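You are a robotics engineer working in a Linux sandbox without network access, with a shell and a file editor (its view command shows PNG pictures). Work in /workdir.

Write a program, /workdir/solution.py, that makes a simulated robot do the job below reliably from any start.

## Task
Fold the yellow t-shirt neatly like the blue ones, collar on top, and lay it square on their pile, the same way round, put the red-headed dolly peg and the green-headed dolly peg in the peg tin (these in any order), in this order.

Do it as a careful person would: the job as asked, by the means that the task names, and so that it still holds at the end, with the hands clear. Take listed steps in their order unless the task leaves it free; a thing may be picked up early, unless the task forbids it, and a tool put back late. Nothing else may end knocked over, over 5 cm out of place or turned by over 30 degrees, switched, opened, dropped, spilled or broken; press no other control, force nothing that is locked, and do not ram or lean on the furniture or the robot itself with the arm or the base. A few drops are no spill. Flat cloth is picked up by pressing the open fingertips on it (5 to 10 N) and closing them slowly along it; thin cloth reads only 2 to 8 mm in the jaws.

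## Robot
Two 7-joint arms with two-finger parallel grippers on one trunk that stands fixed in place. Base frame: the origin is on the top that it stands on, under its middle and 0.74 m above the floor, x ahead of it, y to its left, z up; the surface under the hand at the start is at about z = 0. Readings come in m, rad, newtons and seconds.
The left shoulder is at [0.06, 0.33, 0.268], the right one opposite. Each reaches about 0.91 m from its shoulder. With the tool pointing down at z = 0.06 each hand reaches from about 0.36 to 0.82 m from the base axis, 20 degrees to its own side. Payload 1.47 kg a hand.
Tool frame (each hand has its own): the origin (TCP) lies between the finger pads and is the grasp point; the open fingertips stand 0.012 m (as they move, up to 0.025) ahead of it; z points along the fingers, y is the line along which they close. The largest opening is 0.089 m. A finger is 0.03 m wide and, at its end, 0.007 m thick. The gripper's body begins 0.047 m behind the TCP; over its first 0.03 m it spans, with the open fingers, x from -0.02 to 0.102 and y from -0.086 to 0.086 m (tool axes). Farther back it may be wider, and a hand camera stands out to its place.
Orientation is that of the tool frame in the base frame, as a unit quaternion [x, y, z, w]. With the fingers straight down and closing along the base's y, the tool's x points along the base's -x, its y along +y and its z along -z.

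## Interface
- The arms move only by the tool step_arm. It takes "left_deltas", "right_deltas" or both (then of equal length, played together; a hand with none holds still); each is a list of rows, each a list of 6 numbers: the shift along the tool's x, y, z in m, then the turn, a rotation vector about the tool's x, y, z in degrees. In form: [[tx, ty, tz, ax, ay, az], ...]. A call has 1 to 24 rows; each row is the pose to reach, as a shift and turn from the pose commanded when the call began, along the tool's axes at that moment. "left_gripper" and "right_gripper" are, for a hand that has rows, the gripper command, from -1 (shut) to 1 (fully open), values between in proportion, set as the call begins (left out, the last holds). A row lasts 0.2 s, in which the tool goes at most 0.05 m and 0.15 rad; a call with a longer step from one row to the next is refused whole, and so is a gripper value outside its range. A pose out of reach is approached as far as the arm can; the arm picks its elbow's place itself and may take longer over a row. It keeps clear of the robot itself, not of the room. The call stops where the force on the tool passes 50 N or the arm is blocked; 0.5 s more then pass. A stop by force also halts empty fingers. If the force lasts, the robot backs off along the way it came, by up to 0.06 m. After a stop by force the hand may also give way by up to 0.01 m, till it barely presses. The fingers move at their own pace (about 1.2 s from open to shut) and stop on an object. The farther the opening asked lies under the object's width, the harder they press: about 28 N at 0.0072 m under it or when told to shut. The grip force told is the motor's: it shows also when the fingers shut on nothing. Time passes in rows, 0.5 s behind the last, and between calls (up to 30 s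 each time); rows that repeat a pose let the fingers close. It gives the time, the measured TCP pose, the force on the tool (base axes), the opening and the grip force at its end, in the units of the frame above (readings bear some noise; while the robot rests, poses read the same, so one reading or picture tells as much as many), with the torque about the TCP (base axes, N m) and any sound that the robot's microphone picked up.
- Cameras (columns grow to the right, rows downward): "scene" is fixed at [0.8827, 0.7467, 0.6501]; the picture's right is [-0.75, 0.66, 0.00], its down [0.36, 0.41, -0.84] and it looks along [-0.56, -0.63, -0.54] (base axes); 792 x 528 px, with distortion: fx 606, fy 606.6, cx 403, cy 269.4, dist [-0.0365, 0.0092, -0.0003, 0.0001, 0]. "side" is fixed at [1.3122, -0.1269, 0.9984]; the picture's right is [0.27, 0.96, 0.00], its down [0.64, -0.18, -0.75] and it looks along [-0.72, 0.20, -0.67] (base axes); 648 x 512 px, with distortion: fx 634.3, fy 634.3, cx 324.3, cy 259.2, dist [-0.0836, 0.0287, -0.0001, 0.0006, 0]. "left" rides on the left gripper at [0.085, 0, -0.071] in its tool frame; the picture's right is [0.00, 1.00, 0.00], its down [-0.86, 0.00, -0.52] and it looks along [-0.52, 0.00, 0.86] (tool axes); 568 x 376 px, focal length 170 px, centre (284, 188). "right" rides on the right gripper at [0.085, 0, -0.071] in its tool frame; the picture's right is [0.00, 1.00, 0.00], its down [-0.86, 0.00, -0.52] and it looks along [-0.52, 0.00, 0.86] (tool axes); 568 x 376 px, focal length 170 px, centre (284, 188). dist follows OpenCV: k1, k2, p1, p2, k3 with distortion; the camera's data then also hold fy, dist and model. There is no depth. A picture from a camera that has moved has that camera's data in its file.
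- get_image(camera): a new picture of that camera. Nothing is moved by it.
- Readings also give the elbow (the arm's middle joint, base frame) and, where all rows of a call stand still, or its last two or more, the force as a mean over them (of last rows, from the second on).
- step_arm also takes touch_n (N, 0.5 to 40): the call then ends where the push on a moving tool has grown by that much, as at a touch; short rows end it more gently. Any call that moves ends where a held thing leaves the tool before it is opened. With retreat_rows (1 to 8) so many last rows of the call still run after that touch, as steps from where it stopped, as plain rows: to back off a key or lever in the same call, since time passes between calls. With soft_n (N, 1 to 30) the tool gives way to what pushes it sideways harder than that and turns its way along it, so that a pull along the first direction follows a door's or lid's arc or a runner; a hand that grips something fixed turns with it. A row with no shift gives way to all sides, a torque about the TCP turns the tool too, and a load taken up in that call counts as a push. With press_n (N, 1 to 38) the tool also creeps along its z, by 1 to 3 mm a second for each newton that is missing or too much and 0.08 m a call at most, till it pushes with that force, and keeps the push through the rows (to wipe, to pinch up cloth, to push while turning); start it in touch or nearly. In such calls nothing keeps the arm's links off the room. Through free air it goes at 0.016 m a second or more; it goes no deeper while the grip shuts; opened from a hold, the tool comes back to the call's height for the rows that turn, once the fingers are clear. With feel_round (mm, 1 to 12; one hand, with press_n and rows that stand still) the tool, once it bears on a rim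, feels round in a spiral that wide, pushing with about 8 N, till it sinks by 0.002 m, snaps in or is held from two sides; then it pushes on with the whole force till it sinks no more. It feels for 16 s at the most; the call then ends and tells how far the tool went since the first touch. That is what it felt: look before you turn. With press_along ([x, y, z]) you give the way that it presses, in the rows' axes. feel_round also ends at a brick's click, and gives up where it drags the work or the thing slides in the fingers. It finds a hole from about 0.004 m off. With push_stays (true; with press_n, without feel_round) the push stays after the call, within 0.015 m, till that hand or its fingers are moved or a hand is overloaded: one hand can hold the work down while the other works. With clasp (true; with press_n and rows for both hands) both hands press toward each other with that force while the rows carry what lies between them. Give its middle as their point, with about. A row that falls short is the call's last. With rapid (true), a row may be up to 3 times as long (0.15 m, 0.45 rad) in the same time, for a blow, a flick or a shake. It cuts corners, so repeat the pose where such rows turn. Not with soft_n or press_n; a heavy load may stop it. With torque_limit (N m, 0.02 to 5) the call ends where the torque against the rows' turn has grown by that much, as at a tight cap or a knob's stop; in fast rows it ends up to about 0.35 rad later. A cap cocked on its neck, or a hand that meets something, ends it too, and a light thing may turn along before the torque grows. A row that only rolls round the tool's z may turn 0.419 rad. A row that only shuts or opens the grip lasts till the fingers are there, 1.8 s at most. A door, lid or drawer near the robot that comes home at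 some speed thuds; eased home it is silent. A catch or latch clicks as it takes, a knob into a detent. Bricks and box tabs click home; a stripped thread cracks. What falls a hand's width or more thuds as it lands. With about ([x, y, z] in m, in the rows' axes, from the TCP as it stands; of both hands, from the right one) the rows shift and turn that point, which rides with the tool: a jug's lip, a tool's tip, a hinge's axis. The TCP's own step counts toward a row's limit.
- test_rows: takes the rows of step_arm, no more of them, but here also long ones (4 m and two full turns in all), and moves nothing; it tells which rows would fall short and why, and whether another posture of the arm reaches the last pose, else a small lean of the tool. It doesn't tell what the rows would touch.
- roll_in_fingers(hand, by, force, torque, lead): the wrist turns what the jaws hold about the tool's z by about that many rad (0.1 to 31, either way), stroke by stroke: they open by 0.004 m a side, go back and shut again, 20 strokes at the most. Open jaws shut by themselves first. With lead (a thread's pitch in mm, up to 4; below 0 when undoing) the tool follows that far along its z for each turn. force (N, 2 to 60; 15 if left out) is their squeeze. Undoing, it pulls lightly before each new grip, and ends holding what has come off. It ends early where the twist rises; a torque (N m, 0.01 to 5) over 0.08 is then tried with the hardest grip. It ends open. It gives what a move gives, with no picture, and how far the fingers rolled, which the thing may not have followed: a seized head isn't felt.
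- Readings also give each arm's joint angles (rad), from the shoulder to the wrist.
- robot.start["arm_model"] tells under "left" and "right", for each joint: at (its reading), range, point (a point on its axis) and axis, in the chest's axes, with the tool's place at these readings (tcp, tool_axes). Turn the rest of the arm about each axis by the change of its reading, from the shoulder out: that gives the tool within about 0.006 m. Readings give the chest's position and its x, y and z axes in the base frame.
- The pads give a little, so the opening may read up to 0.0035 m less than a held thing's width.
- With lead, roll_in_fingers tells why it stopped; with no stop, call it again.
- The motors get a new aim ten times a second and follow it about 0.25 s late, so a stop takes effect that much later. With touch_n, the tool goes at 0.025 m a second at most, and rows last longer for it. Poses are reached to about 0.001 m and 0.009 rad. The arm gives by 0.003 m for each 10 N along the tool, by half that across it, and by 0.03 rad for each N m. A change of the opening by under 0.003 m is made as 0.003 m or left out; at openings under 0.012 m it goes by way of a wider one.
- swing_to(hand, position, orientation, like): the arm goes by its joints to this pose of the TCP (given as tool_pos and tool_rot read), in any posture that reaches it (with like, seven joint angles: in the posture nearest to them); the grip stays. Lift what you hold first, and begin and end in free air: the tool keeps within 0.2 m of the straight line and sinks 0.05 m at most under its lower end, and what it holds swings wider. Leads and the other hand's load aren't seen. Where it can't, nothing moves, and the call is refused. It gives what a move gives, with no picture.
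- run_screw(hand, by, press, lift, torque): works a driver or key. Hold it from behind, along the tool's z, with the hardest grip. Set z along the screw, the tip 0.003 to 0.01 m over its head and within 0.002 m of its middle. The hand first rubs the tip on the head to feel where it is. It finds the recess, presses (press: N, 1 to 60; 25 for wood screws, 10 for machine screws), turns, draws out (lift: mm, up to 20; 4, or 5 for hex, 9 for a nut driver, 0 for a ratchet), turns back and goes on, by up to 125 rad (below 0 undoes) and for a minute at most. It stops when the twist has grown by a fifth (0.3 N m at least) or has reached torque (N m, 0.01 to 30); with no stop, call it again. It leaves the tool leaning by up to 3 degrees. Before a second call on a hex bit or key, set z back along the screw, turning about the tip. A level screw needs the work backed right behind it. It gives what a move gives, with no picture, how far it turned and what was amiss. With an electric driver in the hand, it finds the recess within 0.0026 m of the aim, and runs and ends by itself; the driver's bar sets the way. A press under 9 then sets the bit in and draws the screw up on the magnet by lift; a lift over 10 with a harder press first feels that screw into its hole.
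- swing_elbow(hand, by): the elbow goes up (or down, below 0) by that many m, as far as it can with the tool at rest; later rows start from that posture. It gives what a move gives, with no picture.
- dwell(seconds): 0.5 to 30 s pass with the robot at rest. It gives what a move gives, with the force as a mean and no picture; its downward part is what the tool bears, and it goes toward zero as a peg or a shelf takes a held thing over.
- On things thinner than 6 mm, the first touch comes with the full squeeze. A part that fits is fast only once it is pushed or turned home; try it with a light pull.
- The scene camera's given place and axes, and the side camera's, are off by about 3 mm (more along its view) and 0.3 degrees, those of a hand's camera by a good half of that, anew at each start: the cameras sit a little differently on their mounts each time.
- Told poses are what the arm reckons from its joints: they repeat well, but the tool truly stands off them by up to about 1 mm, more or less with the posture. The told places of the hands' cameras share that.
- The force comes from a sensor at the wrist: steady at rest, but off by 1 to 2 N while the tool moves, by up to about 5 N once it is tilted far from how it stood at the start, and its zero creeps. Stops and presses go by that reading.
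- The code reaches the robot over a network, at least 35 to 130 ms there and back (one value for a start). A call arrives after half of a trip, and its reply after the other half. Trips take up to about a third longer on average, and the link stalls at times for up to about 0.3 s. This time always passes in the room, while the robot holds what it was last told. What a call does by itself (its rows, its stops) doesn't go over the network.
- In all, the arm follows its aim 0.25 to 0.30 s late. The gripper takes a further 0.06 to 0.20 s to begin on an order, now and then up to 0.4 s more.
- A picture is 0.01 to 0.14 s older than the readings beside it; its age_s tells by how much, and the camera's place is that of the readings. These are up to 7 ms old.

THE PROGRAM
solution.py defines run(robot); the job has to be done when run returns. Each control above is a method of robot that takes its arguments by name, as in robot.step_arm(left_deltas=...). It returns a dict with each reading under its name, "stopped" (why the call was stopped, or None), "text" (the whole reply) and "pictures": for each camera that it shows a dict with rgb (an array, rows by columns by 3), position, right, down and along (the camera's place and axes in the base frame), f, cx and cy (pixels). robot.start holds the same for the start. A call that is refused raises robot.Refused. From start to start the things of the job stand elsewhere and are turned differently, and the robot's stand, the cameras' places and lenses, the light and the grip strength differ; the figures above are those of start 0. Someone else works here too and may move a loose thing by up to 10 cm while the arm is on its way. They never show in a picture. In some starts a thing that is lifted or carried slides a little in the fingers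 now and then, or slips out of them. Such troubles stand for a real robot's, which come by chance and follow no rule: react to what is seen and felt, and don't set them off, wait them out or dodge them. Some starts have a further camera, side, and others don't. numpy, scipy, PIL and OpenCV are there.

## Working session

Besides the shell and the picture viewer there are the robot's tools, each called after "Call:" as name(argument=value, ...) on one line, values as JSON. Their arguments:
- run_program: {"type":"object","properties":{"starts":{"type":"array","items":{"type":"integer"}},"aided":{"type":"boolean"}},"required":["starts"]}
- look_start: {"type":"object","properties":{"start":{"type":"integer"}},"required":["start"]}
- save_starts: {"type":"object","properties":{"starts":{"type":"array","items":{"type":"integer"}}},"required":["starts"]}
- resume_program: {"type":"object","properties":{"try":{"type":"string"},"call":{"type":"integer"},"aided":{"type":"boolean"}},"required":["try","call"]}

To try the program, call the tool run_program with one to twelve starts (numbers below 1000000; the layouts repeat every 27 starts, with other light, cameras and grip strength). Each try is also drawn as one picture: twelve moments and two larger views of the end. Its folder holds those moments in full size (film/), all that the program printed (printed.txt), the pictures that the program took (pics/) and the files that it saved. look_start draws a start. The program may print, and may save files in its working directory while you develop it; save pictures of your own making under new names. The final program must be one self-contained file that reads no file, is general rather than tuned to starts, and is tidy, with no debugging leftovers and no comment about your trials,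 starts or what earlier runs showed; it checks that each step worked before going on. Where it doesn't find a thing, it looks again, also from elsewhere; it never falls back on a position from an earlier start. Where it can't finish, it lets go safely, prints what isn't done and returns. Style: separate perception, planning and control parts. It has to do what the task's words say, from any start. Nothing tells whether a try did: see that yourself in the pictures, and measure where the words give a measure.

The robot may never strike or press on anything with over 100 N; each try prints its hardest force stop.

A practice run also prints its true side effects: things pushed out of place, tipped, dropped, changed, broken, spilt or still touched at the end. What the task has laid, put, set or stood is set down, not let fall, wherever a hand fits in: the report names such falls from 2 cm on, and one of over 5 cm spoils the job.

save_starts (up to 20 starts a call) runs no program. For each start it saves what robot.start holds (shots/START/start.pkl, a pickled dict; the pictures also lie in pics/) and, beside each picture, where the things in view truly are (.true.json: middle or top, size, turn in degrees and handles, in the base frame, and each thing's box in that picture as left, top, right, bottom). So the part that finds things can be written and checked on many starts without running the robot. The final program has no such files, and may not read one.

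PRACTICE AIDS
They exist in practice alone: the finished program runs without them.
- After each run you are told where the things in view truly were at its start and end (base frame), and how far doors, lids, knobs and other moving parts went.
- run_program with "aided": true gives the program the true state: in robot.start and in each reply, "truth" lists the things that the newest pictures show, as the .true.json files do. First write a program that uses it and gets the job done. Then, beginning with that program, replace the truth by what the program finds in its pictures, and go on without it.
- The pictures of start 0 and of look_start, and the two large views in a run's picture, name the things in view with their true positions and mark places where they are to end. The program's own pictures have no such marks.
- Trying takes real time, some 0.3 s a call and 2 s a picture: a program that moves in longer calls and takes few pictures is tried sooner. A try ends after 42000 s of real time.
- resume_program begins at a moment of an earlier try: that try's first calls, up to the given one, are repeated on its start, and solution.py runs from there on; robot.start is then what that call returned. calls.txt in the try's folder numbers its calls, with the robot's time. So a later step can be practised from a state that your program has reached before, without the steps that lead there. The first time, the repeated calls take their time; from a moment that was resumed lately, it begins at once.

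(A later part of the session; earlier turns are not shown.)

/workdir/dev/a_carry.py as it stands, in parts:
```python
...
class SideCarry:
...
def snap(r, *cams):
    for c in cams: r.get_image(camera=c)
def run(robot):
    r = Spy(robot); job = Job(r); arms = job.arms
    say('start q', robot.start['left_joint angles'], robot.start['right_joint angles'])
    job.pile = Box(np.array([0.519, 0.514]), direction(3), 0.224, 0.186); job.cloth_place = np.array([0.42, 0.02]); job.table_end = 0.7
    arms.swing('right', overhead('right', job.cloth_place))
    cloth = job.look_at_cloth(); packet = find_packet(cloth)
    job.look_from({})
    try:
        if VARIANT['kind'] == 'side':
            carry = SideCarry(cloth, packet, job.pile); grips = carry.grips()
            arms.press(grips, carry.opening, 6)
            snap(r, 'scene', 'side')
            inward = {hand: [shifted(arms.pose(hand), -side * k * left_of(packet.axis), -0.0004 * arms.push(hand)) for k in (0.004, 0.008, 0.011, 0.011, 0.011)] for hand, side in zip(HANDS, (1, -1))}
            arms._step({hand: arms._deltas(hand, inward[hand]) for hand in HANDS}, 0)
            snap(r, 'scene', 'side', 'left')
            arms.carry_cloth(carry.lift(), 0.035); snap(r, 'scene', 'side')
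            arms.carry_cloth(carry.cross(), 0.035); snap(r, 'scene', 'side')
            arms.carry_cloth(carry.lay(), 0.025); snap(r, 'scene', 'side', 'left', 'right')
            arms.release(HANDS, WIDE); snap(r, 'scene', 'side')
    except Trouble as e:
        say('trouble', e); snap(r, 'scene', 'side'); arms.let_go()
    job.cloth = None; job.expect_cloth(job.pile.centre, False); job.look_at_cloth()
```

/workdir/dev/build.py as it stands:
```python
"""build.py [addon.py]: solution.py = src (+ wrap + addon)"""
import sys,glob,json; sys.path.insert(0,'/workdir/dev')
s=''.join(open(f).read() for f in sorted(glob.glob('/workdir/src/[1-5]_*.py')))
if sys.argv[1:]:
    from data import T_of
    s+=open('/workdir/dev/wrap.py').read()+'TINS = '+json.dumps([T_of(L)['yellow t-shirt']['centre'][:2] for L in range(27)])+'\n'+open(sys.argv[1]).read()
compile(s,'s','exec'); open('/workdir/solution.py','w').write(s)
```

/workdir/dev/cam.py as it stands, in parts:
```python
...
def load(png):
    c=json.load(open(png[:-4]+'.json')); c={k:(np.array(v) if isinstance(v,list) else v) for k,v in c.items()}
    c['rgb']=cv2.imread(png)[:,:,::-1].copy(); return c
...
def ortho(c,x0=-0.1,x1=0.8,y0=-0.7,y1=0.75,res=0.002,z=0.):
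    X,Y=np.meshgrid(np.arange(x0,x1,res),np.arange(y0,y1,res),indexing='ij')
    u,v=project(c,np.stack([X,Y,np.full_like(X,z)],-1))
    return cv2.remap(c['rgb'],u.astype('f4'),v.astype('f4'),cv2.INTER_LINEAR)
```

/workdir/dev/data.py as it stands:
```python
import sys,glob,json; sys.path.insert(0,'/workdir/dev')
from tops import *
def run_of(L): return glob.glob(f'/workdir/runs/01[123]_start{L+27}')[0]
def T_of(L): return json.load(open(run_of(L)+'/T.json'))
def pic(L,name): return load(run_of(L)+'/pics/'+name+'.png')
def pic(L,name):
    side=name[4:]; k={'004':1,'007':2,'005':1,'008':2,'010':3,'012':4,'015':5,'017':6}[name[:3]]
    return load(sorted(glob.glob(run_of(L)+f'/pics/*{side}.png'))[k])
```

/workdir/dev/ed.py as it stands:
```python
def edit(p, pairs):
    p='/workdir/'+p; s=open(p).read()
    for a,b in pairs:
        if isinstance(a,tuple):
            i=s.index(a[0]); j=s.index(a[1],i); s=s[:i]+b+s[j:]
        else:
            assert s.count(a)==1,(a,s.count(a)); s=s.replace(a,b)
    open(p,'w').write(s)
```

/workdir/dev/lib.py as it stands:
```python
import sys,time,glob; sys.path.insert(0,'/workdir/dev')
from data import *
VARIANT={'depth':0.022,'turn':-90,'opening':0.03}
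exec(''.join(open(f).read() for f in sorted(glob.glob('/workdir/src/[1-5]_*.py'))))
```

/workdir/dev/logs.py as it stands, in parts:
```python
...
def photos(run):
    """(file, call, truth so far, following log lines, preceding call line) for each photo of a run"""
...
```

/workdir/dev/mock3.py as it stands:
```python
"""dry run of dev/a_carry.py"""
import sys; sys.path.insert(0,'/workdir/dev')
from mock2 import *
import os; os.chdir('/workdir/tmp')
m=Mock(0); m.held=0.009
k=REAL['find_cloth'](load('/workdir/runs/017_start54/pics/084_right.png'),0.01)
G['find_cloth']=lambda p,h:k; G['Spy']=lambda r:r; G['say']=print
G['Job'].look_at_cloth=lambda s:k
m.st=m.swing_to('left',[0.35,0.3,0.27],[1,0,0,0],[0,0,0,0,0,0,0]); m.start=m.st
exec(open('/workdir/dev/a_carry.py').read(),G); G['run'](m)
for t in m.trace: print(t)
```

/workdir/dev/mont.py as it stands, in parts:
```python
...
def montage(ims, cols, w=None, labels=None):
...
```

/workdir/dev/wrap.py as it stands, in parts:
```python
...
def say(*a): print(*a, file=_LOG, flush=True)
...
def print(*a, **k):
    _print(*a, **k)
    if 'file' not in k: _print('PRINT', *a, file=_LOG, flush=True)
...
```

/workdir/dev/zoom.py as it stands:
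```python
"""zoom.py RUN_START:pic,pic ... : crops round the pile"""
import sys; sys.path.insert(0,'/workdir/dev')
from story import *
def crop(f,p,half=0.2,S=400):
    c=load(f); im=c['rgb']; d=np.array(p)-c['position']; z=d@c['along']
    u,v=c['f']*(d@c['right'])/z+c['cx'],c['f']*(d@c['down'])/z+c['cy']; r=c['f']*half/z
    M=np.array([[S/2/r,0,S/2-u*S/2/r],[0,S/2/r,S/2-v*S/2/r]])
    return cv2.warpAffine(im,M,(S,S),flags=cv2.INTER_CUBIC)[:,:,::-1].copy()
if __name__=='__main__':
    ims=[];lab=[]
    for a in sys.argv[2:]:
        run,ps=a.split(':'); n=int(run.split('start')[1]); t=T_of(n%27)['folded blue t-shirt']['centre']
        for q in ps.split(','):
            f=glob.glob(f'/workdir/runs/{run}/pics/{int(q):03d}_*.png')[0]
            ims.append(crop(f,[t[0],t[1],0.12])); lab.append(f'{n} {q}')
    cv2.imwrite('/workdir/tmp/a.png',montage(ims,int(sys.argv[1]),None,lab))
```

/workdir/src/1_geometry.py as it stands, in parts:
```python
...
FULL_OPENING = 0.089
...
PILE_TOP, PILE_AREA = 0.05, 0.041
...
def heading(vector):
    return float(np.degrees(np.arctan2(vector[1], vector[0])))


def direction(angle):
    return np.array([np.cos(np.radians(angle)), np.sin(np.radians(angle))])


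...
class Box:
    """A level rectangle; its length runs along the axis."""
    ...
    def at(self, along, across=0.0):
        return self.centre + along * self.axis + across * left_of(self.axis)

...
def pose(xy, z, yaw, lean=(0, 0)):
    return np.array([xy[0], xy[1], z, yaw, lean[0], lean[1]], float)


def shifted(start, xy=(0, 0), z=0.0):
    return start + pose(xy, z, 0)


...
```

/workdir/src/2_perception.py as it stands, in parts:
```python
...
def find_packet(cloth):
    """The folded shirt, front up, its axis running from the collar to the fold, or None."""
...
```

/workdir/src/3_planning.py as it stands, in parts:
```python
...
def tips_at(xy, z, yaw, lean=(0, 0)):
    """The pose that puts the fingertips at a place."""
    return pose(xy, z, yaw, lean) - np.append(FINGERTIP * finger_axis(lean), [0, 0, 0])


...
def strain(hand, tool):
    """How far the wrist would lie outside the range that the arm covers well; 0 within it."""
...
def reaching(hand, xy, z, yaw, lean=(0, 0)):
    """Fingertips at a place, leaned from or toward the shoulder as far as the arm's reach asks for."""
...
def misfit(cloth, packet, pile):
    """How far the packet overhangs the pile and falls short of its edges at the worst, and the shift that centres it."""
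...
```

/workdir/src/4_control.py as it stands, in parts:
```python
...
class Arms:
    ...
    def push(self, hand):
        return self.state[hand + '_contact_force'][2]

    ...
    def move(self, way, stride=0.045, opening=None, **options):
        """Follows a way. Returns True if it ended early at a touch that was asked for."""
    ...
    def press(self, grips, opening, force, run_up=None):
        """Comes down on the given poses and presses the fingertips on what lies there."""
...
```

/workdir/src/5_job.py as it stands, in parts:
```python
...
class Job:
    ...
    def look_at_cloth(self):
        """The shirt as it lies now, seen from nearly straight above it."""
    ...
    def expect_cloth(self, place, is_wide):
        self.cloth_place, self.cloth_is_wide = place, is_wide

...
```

```bash
cd /workdir && python3 - <<'E'
import sys; sys.path.insert(0,'/workdir/dev')
from lib import *
for L in range(27):
    b=T_of(L)['folded blue t-shirt']; pile=Box(np.array(b['centre'][:2]),direction(b['yaw']-90),0.229,0.189)
    out=[]
    for z in (0.21,0.12):
        for short in np.arange(-0.05,0.2,0.002):
            t=reaching('right',pile.at(0.1145-short,-0.074),z,200)
            if strain('right',t)==0: break
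        out.append(short)
    t=reaching('right',pile.at(-0.05,-0.074),0.06,200)
    print(L,pile.centre,'axis %.0f'%heading(pile.axis),'short of fold at z .21: %.3f  z .12: %.3f'%tuple(out),'end lean',t[4:].round())
E
```

```text
0 [0.519 0.51 ] axis 1 short of fold at z .21: 0.074  z .12: 0.088 end lean [19. 36.]
1 [0.519 0.41 ] axis 1 short of fold at z .21: -0.050  z .12: -0.040 end lean [ 9. 14.]
2 [0.393 0.456] axis -3 short of fold at z .21: -0.050  z .12: -0.050 end lean [ 4. 11.]
3 [0.519 0.41 ] axis 1 short of fold at z .21: -0.050  z .12: -0.040 end lean [ 9. 14.]
4 [0.519 0.41 ] axis 1 short of fold at z .21: -0.050  z .12: -0.040 end lean [ 9. 14.]
5 [0.398 0.452] axis 3 short of fold at z .21: -0.050  z .12: -0.050 end lean [ 5. 11.]
6 [0.363 0.462] axis 3 short of fold at z .21: -0.050  z .12: -0.050 end lean [ 4. 10.]
7 [0.567 0.405] axis 4 short of fold at z .21: 0.002  z .12: 0.012 end lean [12. 17.]
8 [0.508 0.411] axis 1 short of fold at z .21: -0.050  z .12: -0.048 end lean [ 8. 13.]
9 [0.398 0.449] axis 0 short of fold at z .21: -0.050  z .12: -0.050 end lean [ 5. 11.]
10 [0.434 0.512] axis -2 short of fold at z .21: -0.020  z .12: -0.004 end lean [11. 26.]
11 [0.366 0.56 ] axis -2 short of fold at z .21: -0.006  z .12: 0.012 end lean [11. 34.]
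12 [0.531 0.405] axis 3 short of fold at z .21: -0.036  z .12: -0.024 end lean [ 9. 14.]
13 [0.519 0.41 ] axis 1 short of fold at z .21: -0.050  z .12: -0.040 end lean [ 9. 14.]
14 [0.526 0.404] axis 3 short of fold at z .21: -0.042  z .12: -0.030 end lean [ 8. 13.]
15 [0.48  0.461] axis -1 short of fold at z .21: -0.040  z .12: -0.026 end lean [10. 20.]
16 [0.425 0.556] axis 4 short of fold at z .21: 0.068  z .12: 0.084 end lean [15. 38.]
17 [0.519 0.41 ] axis 1 short of fold at z .21: -0.050  z .12: -0.040 end lean [ 9. 14.]
18 [0.369 0.46 ] axis 1 short of fold at z .21: -0.050  z .12: -0.050 end lean [ 4. 11.]
19 [0.524 0.41 ] axis 4 short of fold at z .21: -0.034  z .12: -0.022 end lean [ 9. 14.]
20 [0.494 0.457] axis 6 short of fold at z .21: -0.002  z .12: 0.008 end lean [11. 20.]
21 [0.519 0.41 ] axis 1 short of fold at z .21: -0.050  z .12: -0.040 end lean [ 9. 14.]
22 [0.492 0.46 ] axis -2 short of fold at z .21: -0.034  z .12: -0.020 end lean [11. 20.]
23 [0.519 0.41 ] axis 1 short of fold at z .21: -0.050  z .12: -0.040 end lean [ 9. 14.]
24 [0.329 0.502] axis 2 short of fold at z .21: -0.050  z .12: -0.050 end lean [ 5. 17.]
25 [0.469 0.46 ] axis 1 short of fold at z .21: -0.042  z .12: -0.030 end lean [ 9. 19.]
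26 [0.413 0.46 ] axis -1 short of fold at z .21: -0.050  z .12: -0.050 end lean [ 6. 14.]
```

```bash
cd /workdir && python3 - <<'E'
import sys; sys.path.insert(0,'/workdir/dev')
from ed import edit
edit('dev/a_carry.py',[("SideCarry(cloth, packet, job.pile)","SideCarry(cloth, packet, Box(job.pile.at(-0.04, -0.004), job.pile.axis, 0, 0))"),
("job.look_at_cloth()\n    job.look_from","job.look_at_cloth()\n    job.look_from") if 0 else ("job.expect_cloth(job.pile.centre, False); job.look_at_cloth()\n","""job.expect_cloth(job.pile.centre, False); cloth = job.look_at_cloth()
    packet = find_packet(cloth)
    if packet is not None:
        shift = misfit(cloth, packet, job.pile)[2]; say('shift', shift)
        xy = packet.at(0.03); grip = tips_at(xy, PILE_TOP + 0.015, 180)
        arms.press({'left': grip}, FULL_OPENING, 4)
        start = shifted(arms.pose('left'), z=-0.0004 * arms.push('left'))
        arms.move({'left': shifted(start, shift)}, 0.01, press_n=4); snap(r, 'scene', 'side')
        arms.move({'left': shifted(arms.pose('left'), z=0.09)})
        job.cloth = None; job.look_at_cloth()
""")])
E
python3 dev/mock3.py && python3 dev/build.py dev/a_carry.py
```

```text
start q [0, 0, 0, 0, 0, 0, 0] [0.492, 0.07, 0.147, 1.602, -0.01, 1.47, -2.499]
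top 0.22654560860801498 hang 0.159454391391985 edges 0.09478138117292034 0.09446249001887906
shift [0.09837495 0.49629874]
  L0 c11 : clearance -0.039 row 10/11 {} {'l': [0.45, 0.02, 0.09], 'r': [0.43, 0.42, 0.17]}
  L0 c12 : clearance -0.039 row 0/3 {} {'l': [0.45, 0.02, 0.09], 'r': [0.43, 0.42, 0.17]}
  L0 c13 : clearance -0.082 row 23/24 {} {'l': [0.5, 0.25, 0.09], 'r': [0.43, 0.42, 0.17]}
  L0 c14 : clearance -0.090 row 2/24 {} {'l': [0.54, 0.48, 0.09], 'r': [0.43, 0.42, 0.17]}
('look_from', 3, 0.6, {'right': [0.35, -0.2, 0.27]})
('', 8, 1.6, {'left': [0.358, 0.089, 0.035], 'right': [0.383, -0.072, 0.035]})
('', 3, 0.6, {'left': [0.358, 0.089, 0.035], 'right': [0.383, -0.072, 0.035]})
('', 5, 1.0, {'left': [0.36, 0.078, 0.035], 'right': [0.381, -0.061, 0.035]})
('carry_cloth', 10, 2.0, {'left': [0.486, 0.097, 0.31], 'right': [0.507, -0.042, 0.31]})
('carry_cloth', 18, 3.6, {'left': [0.537, 0.582, 0.31], 'right': [0.532, 0.425, 0.296]})
('carry_cloth', 14, 2.8, {'left': [0.429, 0.576, 0.087], 'right': [0.43, 0.425, 0.083]})
('release', 6, 1.2, {'left': [0.429, 0.576, 0.177], 'right': [0.43, 0.425, 0.173]})
('', 11, 2.2, {'left': [0.452, 0.02, 0.09]})
('', 3, 0.6, {'left': [0.452, 0.02, 0.09]})
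('', 24, 4.8, {'left': [0.498, 0.254, 0.091]})
('', 24, 4.8, {'left': [0.543, 0.478, 0.09]})
('', 5, 1.0, {'left': [0.55, 0.517, 0.09]})
('', 2, 0.4, {'left': [0.55, 0.517, 0.182]})
```

Call:
resume_program(try="017_start54", call=68, aided=true)

```text
start 54: the program ran to its end; ended at 168 s after 38 calls; force stops 0; side effects: none; picture: runs/018_start54/film.png
truly, at the start (base frame, m): yellow t-shirt middle [0.316, -0.126, 0.032], its own corners (two of the hem, then the upper outer ends) [[0.299, -0.048, 0.001], [0.318, -0.119, 0.001], [0.225, -0.19, 0.001], [0.384, -0.06, 0.001]], the middle of its top edge [0.306, -0.213, 0.005], 21% lying open; red-headed dolly peg middle [0.562, 0.356, 0.016], turned 39.0 degrees; peg tin top [0.442, 0.305, 0.012], turned 90.0 degrees; green-headed dolly peg middle [0.612, 0.286, 0.016], turned 4.0 degrees; peg tin middle [0.442, 0.305, 0.031], turned 90.0 degrees; peg board middle [0.52, 0.305, 0.004], turned 90.0 degrees; folded blue t-shirt middle [0.519, 0.51, 0.039], turned 91.0 degrees
truly, at the end (base frame, m): yellow t-shirt middle [0.495, 0.511, 0.064], its own corners (two of the hem, then the upper outer ends) [[0.418, 0.48, 0.06], [0.418, 0.534, 0.06], [0.478, 0.532, 0.057], [0.496, 0.458, 0.073]], the middle of its top edge [0.397, 0.509, 0.034], 27% lying open; red-headed dolly peg middle [0.562, 0.356, 0.016], turned 39.0 degrees; peg tin top [0.442, 0.305, 0.012], turned 90.0 degrees; green-headed dolly peg middle [0.612, 0.286, 0.016], turned 4.0 degrees; folded blue t-shirt middle [0.519, 0.51, 0.039], turned 91.0 degrees; folded blue t-shirt middle [0.519, 0.519, 0.018], turned 89.0 degrees; linen board middle [0.52, 0.515, 0.004], turned 90.0 degrees; peg tin middle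 [0.442, 0.305, 0.031], turned 90.0 degrees; ironing basket middle [0.478, -0.379, 0.04], turned -171.0 degrees; peg board middle [0.52, 0.305, 0.004], turned 90.0 degrees
```

```bash
cd /workdir; cut -c1-250 runs/018_start54/log.txt | grep -v "truth [^y]"; ls runs/018_start54/pics | grep png | tr '\n' ' '
```

```text
start q [-0.138, -0.67, 0.194, 2.492, 0.119, 1.302, -0.012] [1.197, -0.691, -0.597, 2.405, -0.38, 1.358, 0.806]
[8s t=130.7 c1] swing l:[0.351 0.3   0.27 ] F[-0.1  0.1  0.2] w88.7 q[-0.1 -0.7  0.2] r:[0.381 0.02  0.273] F[ 0.   0.4 -0.1] w88.7 q[ 1.3 -0.2 -0.3] 
[12s t=131.6 c2] look_at_cloth/search/look_from l:[0.35  0.319 0.27 ] F[-0.3  0.3  0.1] w88.7 q[-0.2 -0.7  0.2] r:[0.381 0.02  0.273] F[0.  0.5 0. ] w88.7 q[ 1.3 -0.2 -0.3] 
     truth yellow t-shirt {'centre': [0.428, 0.018, 0.014], 'corners': [[0.318, 0.093, 0.021], [0.331, -0.083, 0.009], [0.534, -0.065, 0.008], [0.513, 0.119, 0.031]], 'own_corners': [[0.35, -0.024, 0.011], [0.349, 0.027, 0.01], [0.413, 0.035, 0.009],
   c3 photo right
       find_cloth  cloth area 0.041 hem (0.524 0.029 a6 L0.000 W0.190) body None packet (0.422 0.016 a9 L0.214 W0.193) cpu 0.08
[24s t=133.8 c4] look_from l:[0.349 0.3   0.27 ] F[0.  0.2 0.5] w88.7 q[-0.1 -0.7  0.2] r:[ 0.35 -0.2   0.27] F[-0.4  0.6  0.2] w88.7 q[ 1.1 -0.7 -0.5] 
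top 0.22635427503349026 hang 0.15964572496650972 edges 0.09485253130573422 0.09479969098512223
[48s t=136.0 c5] press l:[0.358 0.089 0.034] F[-0.3  0.1  0.8] w44.8 q[-0.   0.1  0.7] r:[ 0.382 -0.073  0.034] F[-0.2  0.8  0.2] w44.8 q[ 1.4  0.2 -0.7] 
[92s t=137.3 c6] press/stay l:[0.358 0.088 0.029] F[-0.5  0.7  3. ] w44.8 q[-0.   0.1  0.7] r:[ 0.382 -0.072  0.029] F[-0.1 -0.2  3.1] w44.8 q[ 1.4  0.3 -0.7] 
[140s t=138.5 c7] press/stay l:[0.358 0.088 0.028] F[-1.   0.5  4.7] w45.2 q[-0.   0.1  0.7] r:[ 0.382 -0.071  0.028] F[-0.8  0.   4.6] w45.2 q[ 1.4  0.3 -0.7] 
     truth yellow t-shirt {'centre': [0.428, 0.018, 0.012], 'corners': [[0.318, 0.09, 0.013], [0.331, -0.084, 0.013], [0.533, -0.065, 0.009], [0.512, 0.118, 0.032]], 'own_corners': [[0.349, -0.024, 0.008], [0.349, 0.028, 0.01], [0.413, 0.035, 0.008],
   c8 photo scene
   c9 photo side
[273s t=140.9 c10]  l:[0.362 0.074 0.031] F[-0.4 -1.5 11.5] w7.6 q[-0.   0.2  0.7] r:[ 0.381 -0.058  0.031] F[-1.   2.5  9.9] w7.2 q[ 1.4  0.3 -0.7] 
     truth yellow t-shirt {'centre': [0.427, 0.017, 0.013], 'corners': [[0.316, 0.074, 0.016], [0.336, -0.075, 0.035], [0.532, -0.065, 0.011], [0.507, 0.119, 0.025]], 'own_corners': [[0.35, -0.027, 0.008], [0.35, 0.029, 0.009], [0.412, 0.035, 0.008],
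   c11 photo scene
   c12 photo side
   c13 photo left
[432s t=143.9 c14] carry_cloth l:[0.486 0.098 0.309] F[ 0.  -2.7 -0.4] w6.8 q[-0.1 -0.   0.6] r:[ 0.506 -0.042  0.308] F[-0.2  3.3 -0.7] w6.5 q[ 1.3  0.2 -0.9] 
     truth yellow t-shirt {'centre': [0.527, 0.035, 0.251], 'corners': [[0.421, 0.072, 0.279], [0.459, -0.057, 0.312], [0.589, -0.05, 0.195], [0.561, 0.134, 0.193]], 'own_corners': [[0.474, -0.009, 0.272], [0.471, 0.056, 0.27], [0.526, 0.054, 0.256],
   c15 photo scene
     truth yellow t-shirt {'centre': [0.529, 0.035, 0.251], 'corners': [[0.421, 0.072, 0.279], [0.459, -0.057, 0.312], [0.594, -0.049, 0.198], [0.566, 0.135, 0.196]], 'own_corners': [[0.474, -0.009, 0.272], [0.471, 0.056, 0.27], [0.527, 0.054, 0.255]
   c16 photo side
[634s t=148.5 c17] carry_cloth l:[0.538 0.581 0.312] F[-0.1 -1.4 -0.1] w6.8 q[-0.6  0.3  0.1] r:[0.531 0.425 0.295] F[-0.2  2.1 -0.2] w5.9 q[ 1.2  1.2 -0.5] 
     truth yellow t-shirt {'centre': [0.573, 0.512, 0.256], 'corners': [[0.494, 0.426, 0.263], [0.611, 0.415, 0.201], [0.631, 0.6, 0.202], [0.493, 0.585, 0.294]], 'own_corners': [[0.524, 0.481, 0.257], [0.521, 0.542, 0.267], [0.575, 0.533, 0.261], [0
   c18 photo scene
     truth yellow t-shirt {'centre': [0.571, 0.512, 0.255], 'corners': [[0.494, 0.426, 0.263], [0.606, 0.415, 0.199], [0.626, 0.6, 0.199], [0.493, 0.585, 0.294]], 'own_corners': [[0.524, 0.481, 0.257], [0.521, 0.542, 0.267], [0.574, 0.533, 0.261], [0
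   c19 photo side
[812s t=152.2 c20] carry_cloth l:[0.429 0.577 0.088] F[ 0.  -0.8  2. ] w6.8 q[-0.7  0.2  0.1] r:[0.43  0.427 0.084] F[-0.1  1.8  1.1] w5.9 q[ 1.4  1.3 -0.6] 
     truth yellow t-shirt {'centre': [0.488, 0.511, 0.066], 'corners': [[0.384, 0.58, 0.071], [0.384, 0.419, 0.068], [0.576, 0.413, 0.067], [0.58, 0.602, 0.066]], 'own_corners': [[0.415, 0.48, 0.058], [0.417, 0.537, 0.059], [0.478, 0.533, 0.056], [0.
   c21 photo scene
     truth yellow t-shirt {'centre': [0.488, 0.511, 0.066], 'corners': [[0.384, 0.58, 0.071], [0.384, 0.419, 0.068], [0.576, 0.413, 0.067], [0.58, 0.602, 0.066]], 'own_corners': [[0.415, 0.479, 0.058], [0.417, 0.537, 0.059], [0.478, 0.533, 0.056], [0
   c22 photo side
   c23 photo left
     truth yellow t-shirt {'centre': [0.488, 0.511, 0.066], 'corners': [[0.384, 0.58, 0.071], [0.384, 0.419, 0.068], [0.576, 0.413, 0.067], [0.58, 0.602, 0.066]], 'own_corners': [[0.415, 0.479, 0.058], [0.417, 0.537, 0.059], [0.478, 0.533, 0.056], [0
   c24 photo right
[954s t=155.9 c25] release l:[0.428 0.577 0.177] F[-0.1  0.3  0.5] w39.6 q[-0.7  0.   0. ] r:[0.431 0.426 0.172] F[-0.2  0.6 -0.1] w40.0 q[ 1.4  1.2 -0.6] 
     truth yellow t-shirt {'centre': [0.488, 0.511, 0.065], 'corners': [[0.387, 0.593, 0.06], [0.386, 0.42, 0.041], [0.578, 0.413, 0.064], [0.582, 0.602, 0.064]], 'own_corners': [[0.414, 0.481, 0.06], [0.417, 0.535, 0.06], [0.479, 0.533, 0.056], [0.4
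   c26 photo scene
   c27 photo side
[976s t=158.6 c28] look_at_cloth/search/look_from l:[0.48  0.514 0.274] F[-0.1  0.   0.2] w88.4 q[-0.6 -0.3  0.1] r:[ 0.349 -0.199  0.27 ] F[-0.2  0.6 -0.2] w88.7 q[ 1.4 -0.8 -0.7] 
   c29 photo left
       find_cloth  cloth area 0.035 hem (0.575 0.515 a-1 L0.000 W0.191) body None packet (0.486 0.513 a2 L0.191 W0.196) cpu 0.06
shift [0.03377346 0.00197962]
[1001s t=160.8 c30] press l:[0.516 0.515 0.09 ] F[-0.1 -0.2  0.8] w88.4 q[-0.6  0.3  0.2] r:[ 0.35  -0.2    0.271] F[0.  0.6 0. ] w88.7 q[ 1.4 -0.8 -0.7] 
[1045s t=162.0 c31] press/stay l:[0.516 0.516 0.085] F[0.  0.1 0.7] w88.4 q[-0.6  0.3  0.2] r:[ 0.35  -0.2    0.271] F[ 0.   0.6 -0.1] w88.7 q[ 1.4 -0.8 -0.7] 
[1089s t=163.3 c32] press/stay l:[0.516 0.516 0.082] F[0.2 0.3 1.2] w88.7 q[-0.6  0.3  0.2] r:[ 0.35  -0.2    0.271] F[-0.1  0.6 -0.2] w88.7 q[ 1.4 -0.8 -0.7] 
[1145s t=164.7 c33]  l:[0.549 0.518 0.078] F[-0.8  0.2  1. ] w88.4 q[-0.6  0.4  0.2] r:[ 0.35  -0.2    0.271] F[ 0.1  0.8 -0.2] w88.7 q[ 1.4 -0.8 -0.7] 
     truth yellow t-shirt {'centre': [0.497, 0.511, 0.063], 'corners': [[0.41, 0.599, 0.058], [0.399, 0.436, 0.078], [0.584, 0.413, 0.055], [0.585, 0.608, 0.067]], 'own_corners': [[0.42, 0.48, 0.063], [0.419, 0.534, 0.06], [0.479, 0.532, 0.058], [0.5
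   c34 photo scene
     truth yellow t-shirt {'centre': [0.497, 0.511, 0.063], 'corners': [[0.41, 0.599, 0.058], [0.399, 0.436, 0.078], [0.584, 0.413, 0.055], [0.585, 0.608, 0.067]], 'own_corners': [[0.42, 0.48, 0.063], [0.419, 0.534, 0.06], [0.479, 0.532, 0.058], [0.5
   c35 photo side
[1201s t=166.2 c36]  l:[0.549 0.517 0.168] F[ 0.1  0.2 -0.1] w88.4 q[-0.6  0.2  0.2] r:[ 0.35  -0.2    0.271] F[ 0.   0.8 -0.2] w88.7 q[ 1.4 -0.8 -0.7] 
[1214s t=168.0 c37] look_at_cloth/search/look_from l:[0.443 0.515 0.273] F[0.3 0.4 0.1] w88.4 q[-0.7 -0.4  0.1] r:[ 0.349 -0.2    0.271] F[0.1 0.6 0.1] w88.7 q[ 1.4 -0.8 -0.7] 
     truth yellow t-shirt {'centre': [0.495, 0.511, 0.064], 'corners': [[0.387, 0.585, 0.07], [0.391, 0.423, 0.066], [0.583, 0.413, 0.055], [0.584, 0.608, 0.068]], 'own_corners': [[0.418, 0.48, 0.06], [0.418, 0.534, 0.06], [0.478, 0.532, 0.057], [0.4
   c38 photo left
       find_cloth  cloth area 0.036 hem (0.581 0.514 a-2 L0.000 W0.188) body None packet (0.492 0.512 a1 L0.195 W0.193) cpu 0.09
092_right.png 098_scene.png 099_side.png 101_scene.png 102_side.png 103_left.png 105_scene.png 106_side.png 108_scene.png 109_side.png 111_scene.png 112_side.png 113_left.png 114_right.png 116_scene.png 117_side.png 119_left.png 125_scene.png 126_side.png 129_left.png 
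```

```bash
cd /workdir && cat > dev/seq.py <<'E'
"""seq.py RUN [cols]: all pictures of a run, cropped round the shirt"""
import sys; sys.path.insert(0,'/workdir/dev')
from zoom import *
run='/workdir/runs/'+sys.argv[1]; ims=[];lab=[]
skip=sys.argv[3].split(',') if sys.argv[3:] else []
for f,c,T,nxt,last in photos(run):
    if any(s in f for s in skip) or 'yellow t-shirt' not in T: continue
    t=T['yellow t-shirt']['centre']
    if 'find_cloth' in nxt:
        on=t[2]>0.05; b=T_of(int(run.split('start')[1])%27)['folded blue t-shirt']
        if on: t=b['centre']
        res=0.32/400; im=ortho(load(f),t[0]-0.16,t[0]+0.16,t[1]-0.16,t[1]+0.16,res=res,z=0.062 if on else 0.012)[:400,:400,::-1].copy()
        if on:
            B=Box(np.zeros(2),direction(b['yaw']-90),0.229,0.189)
            cv2.polylines(im,[np.array([(B.at(i*0.1145,j*0.0945)[::-1]+0.16)/res for i,j in ((1,1),(1,-1),(-1,-1),(-1,1))]).round().astype('i4')],True,(255,255,255),1)
    elif 'left' in f or 'right' in f: im=cv2.resize(cv2.imread(f)[:,96:472],(400,400))
    else: im=crop(f,t,0.18)
    ims.append(im); lab.append(f'c{c} '+f.split('/')[-1])
cv2.imwrite('/workdir/tmp/a.png',montage(ims,int(sys.argv[2]) if sys.argv[2:] else 5,None,lab))
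E
python3 dev/seq.py 018_start54 5
```

```text
(no output)
```

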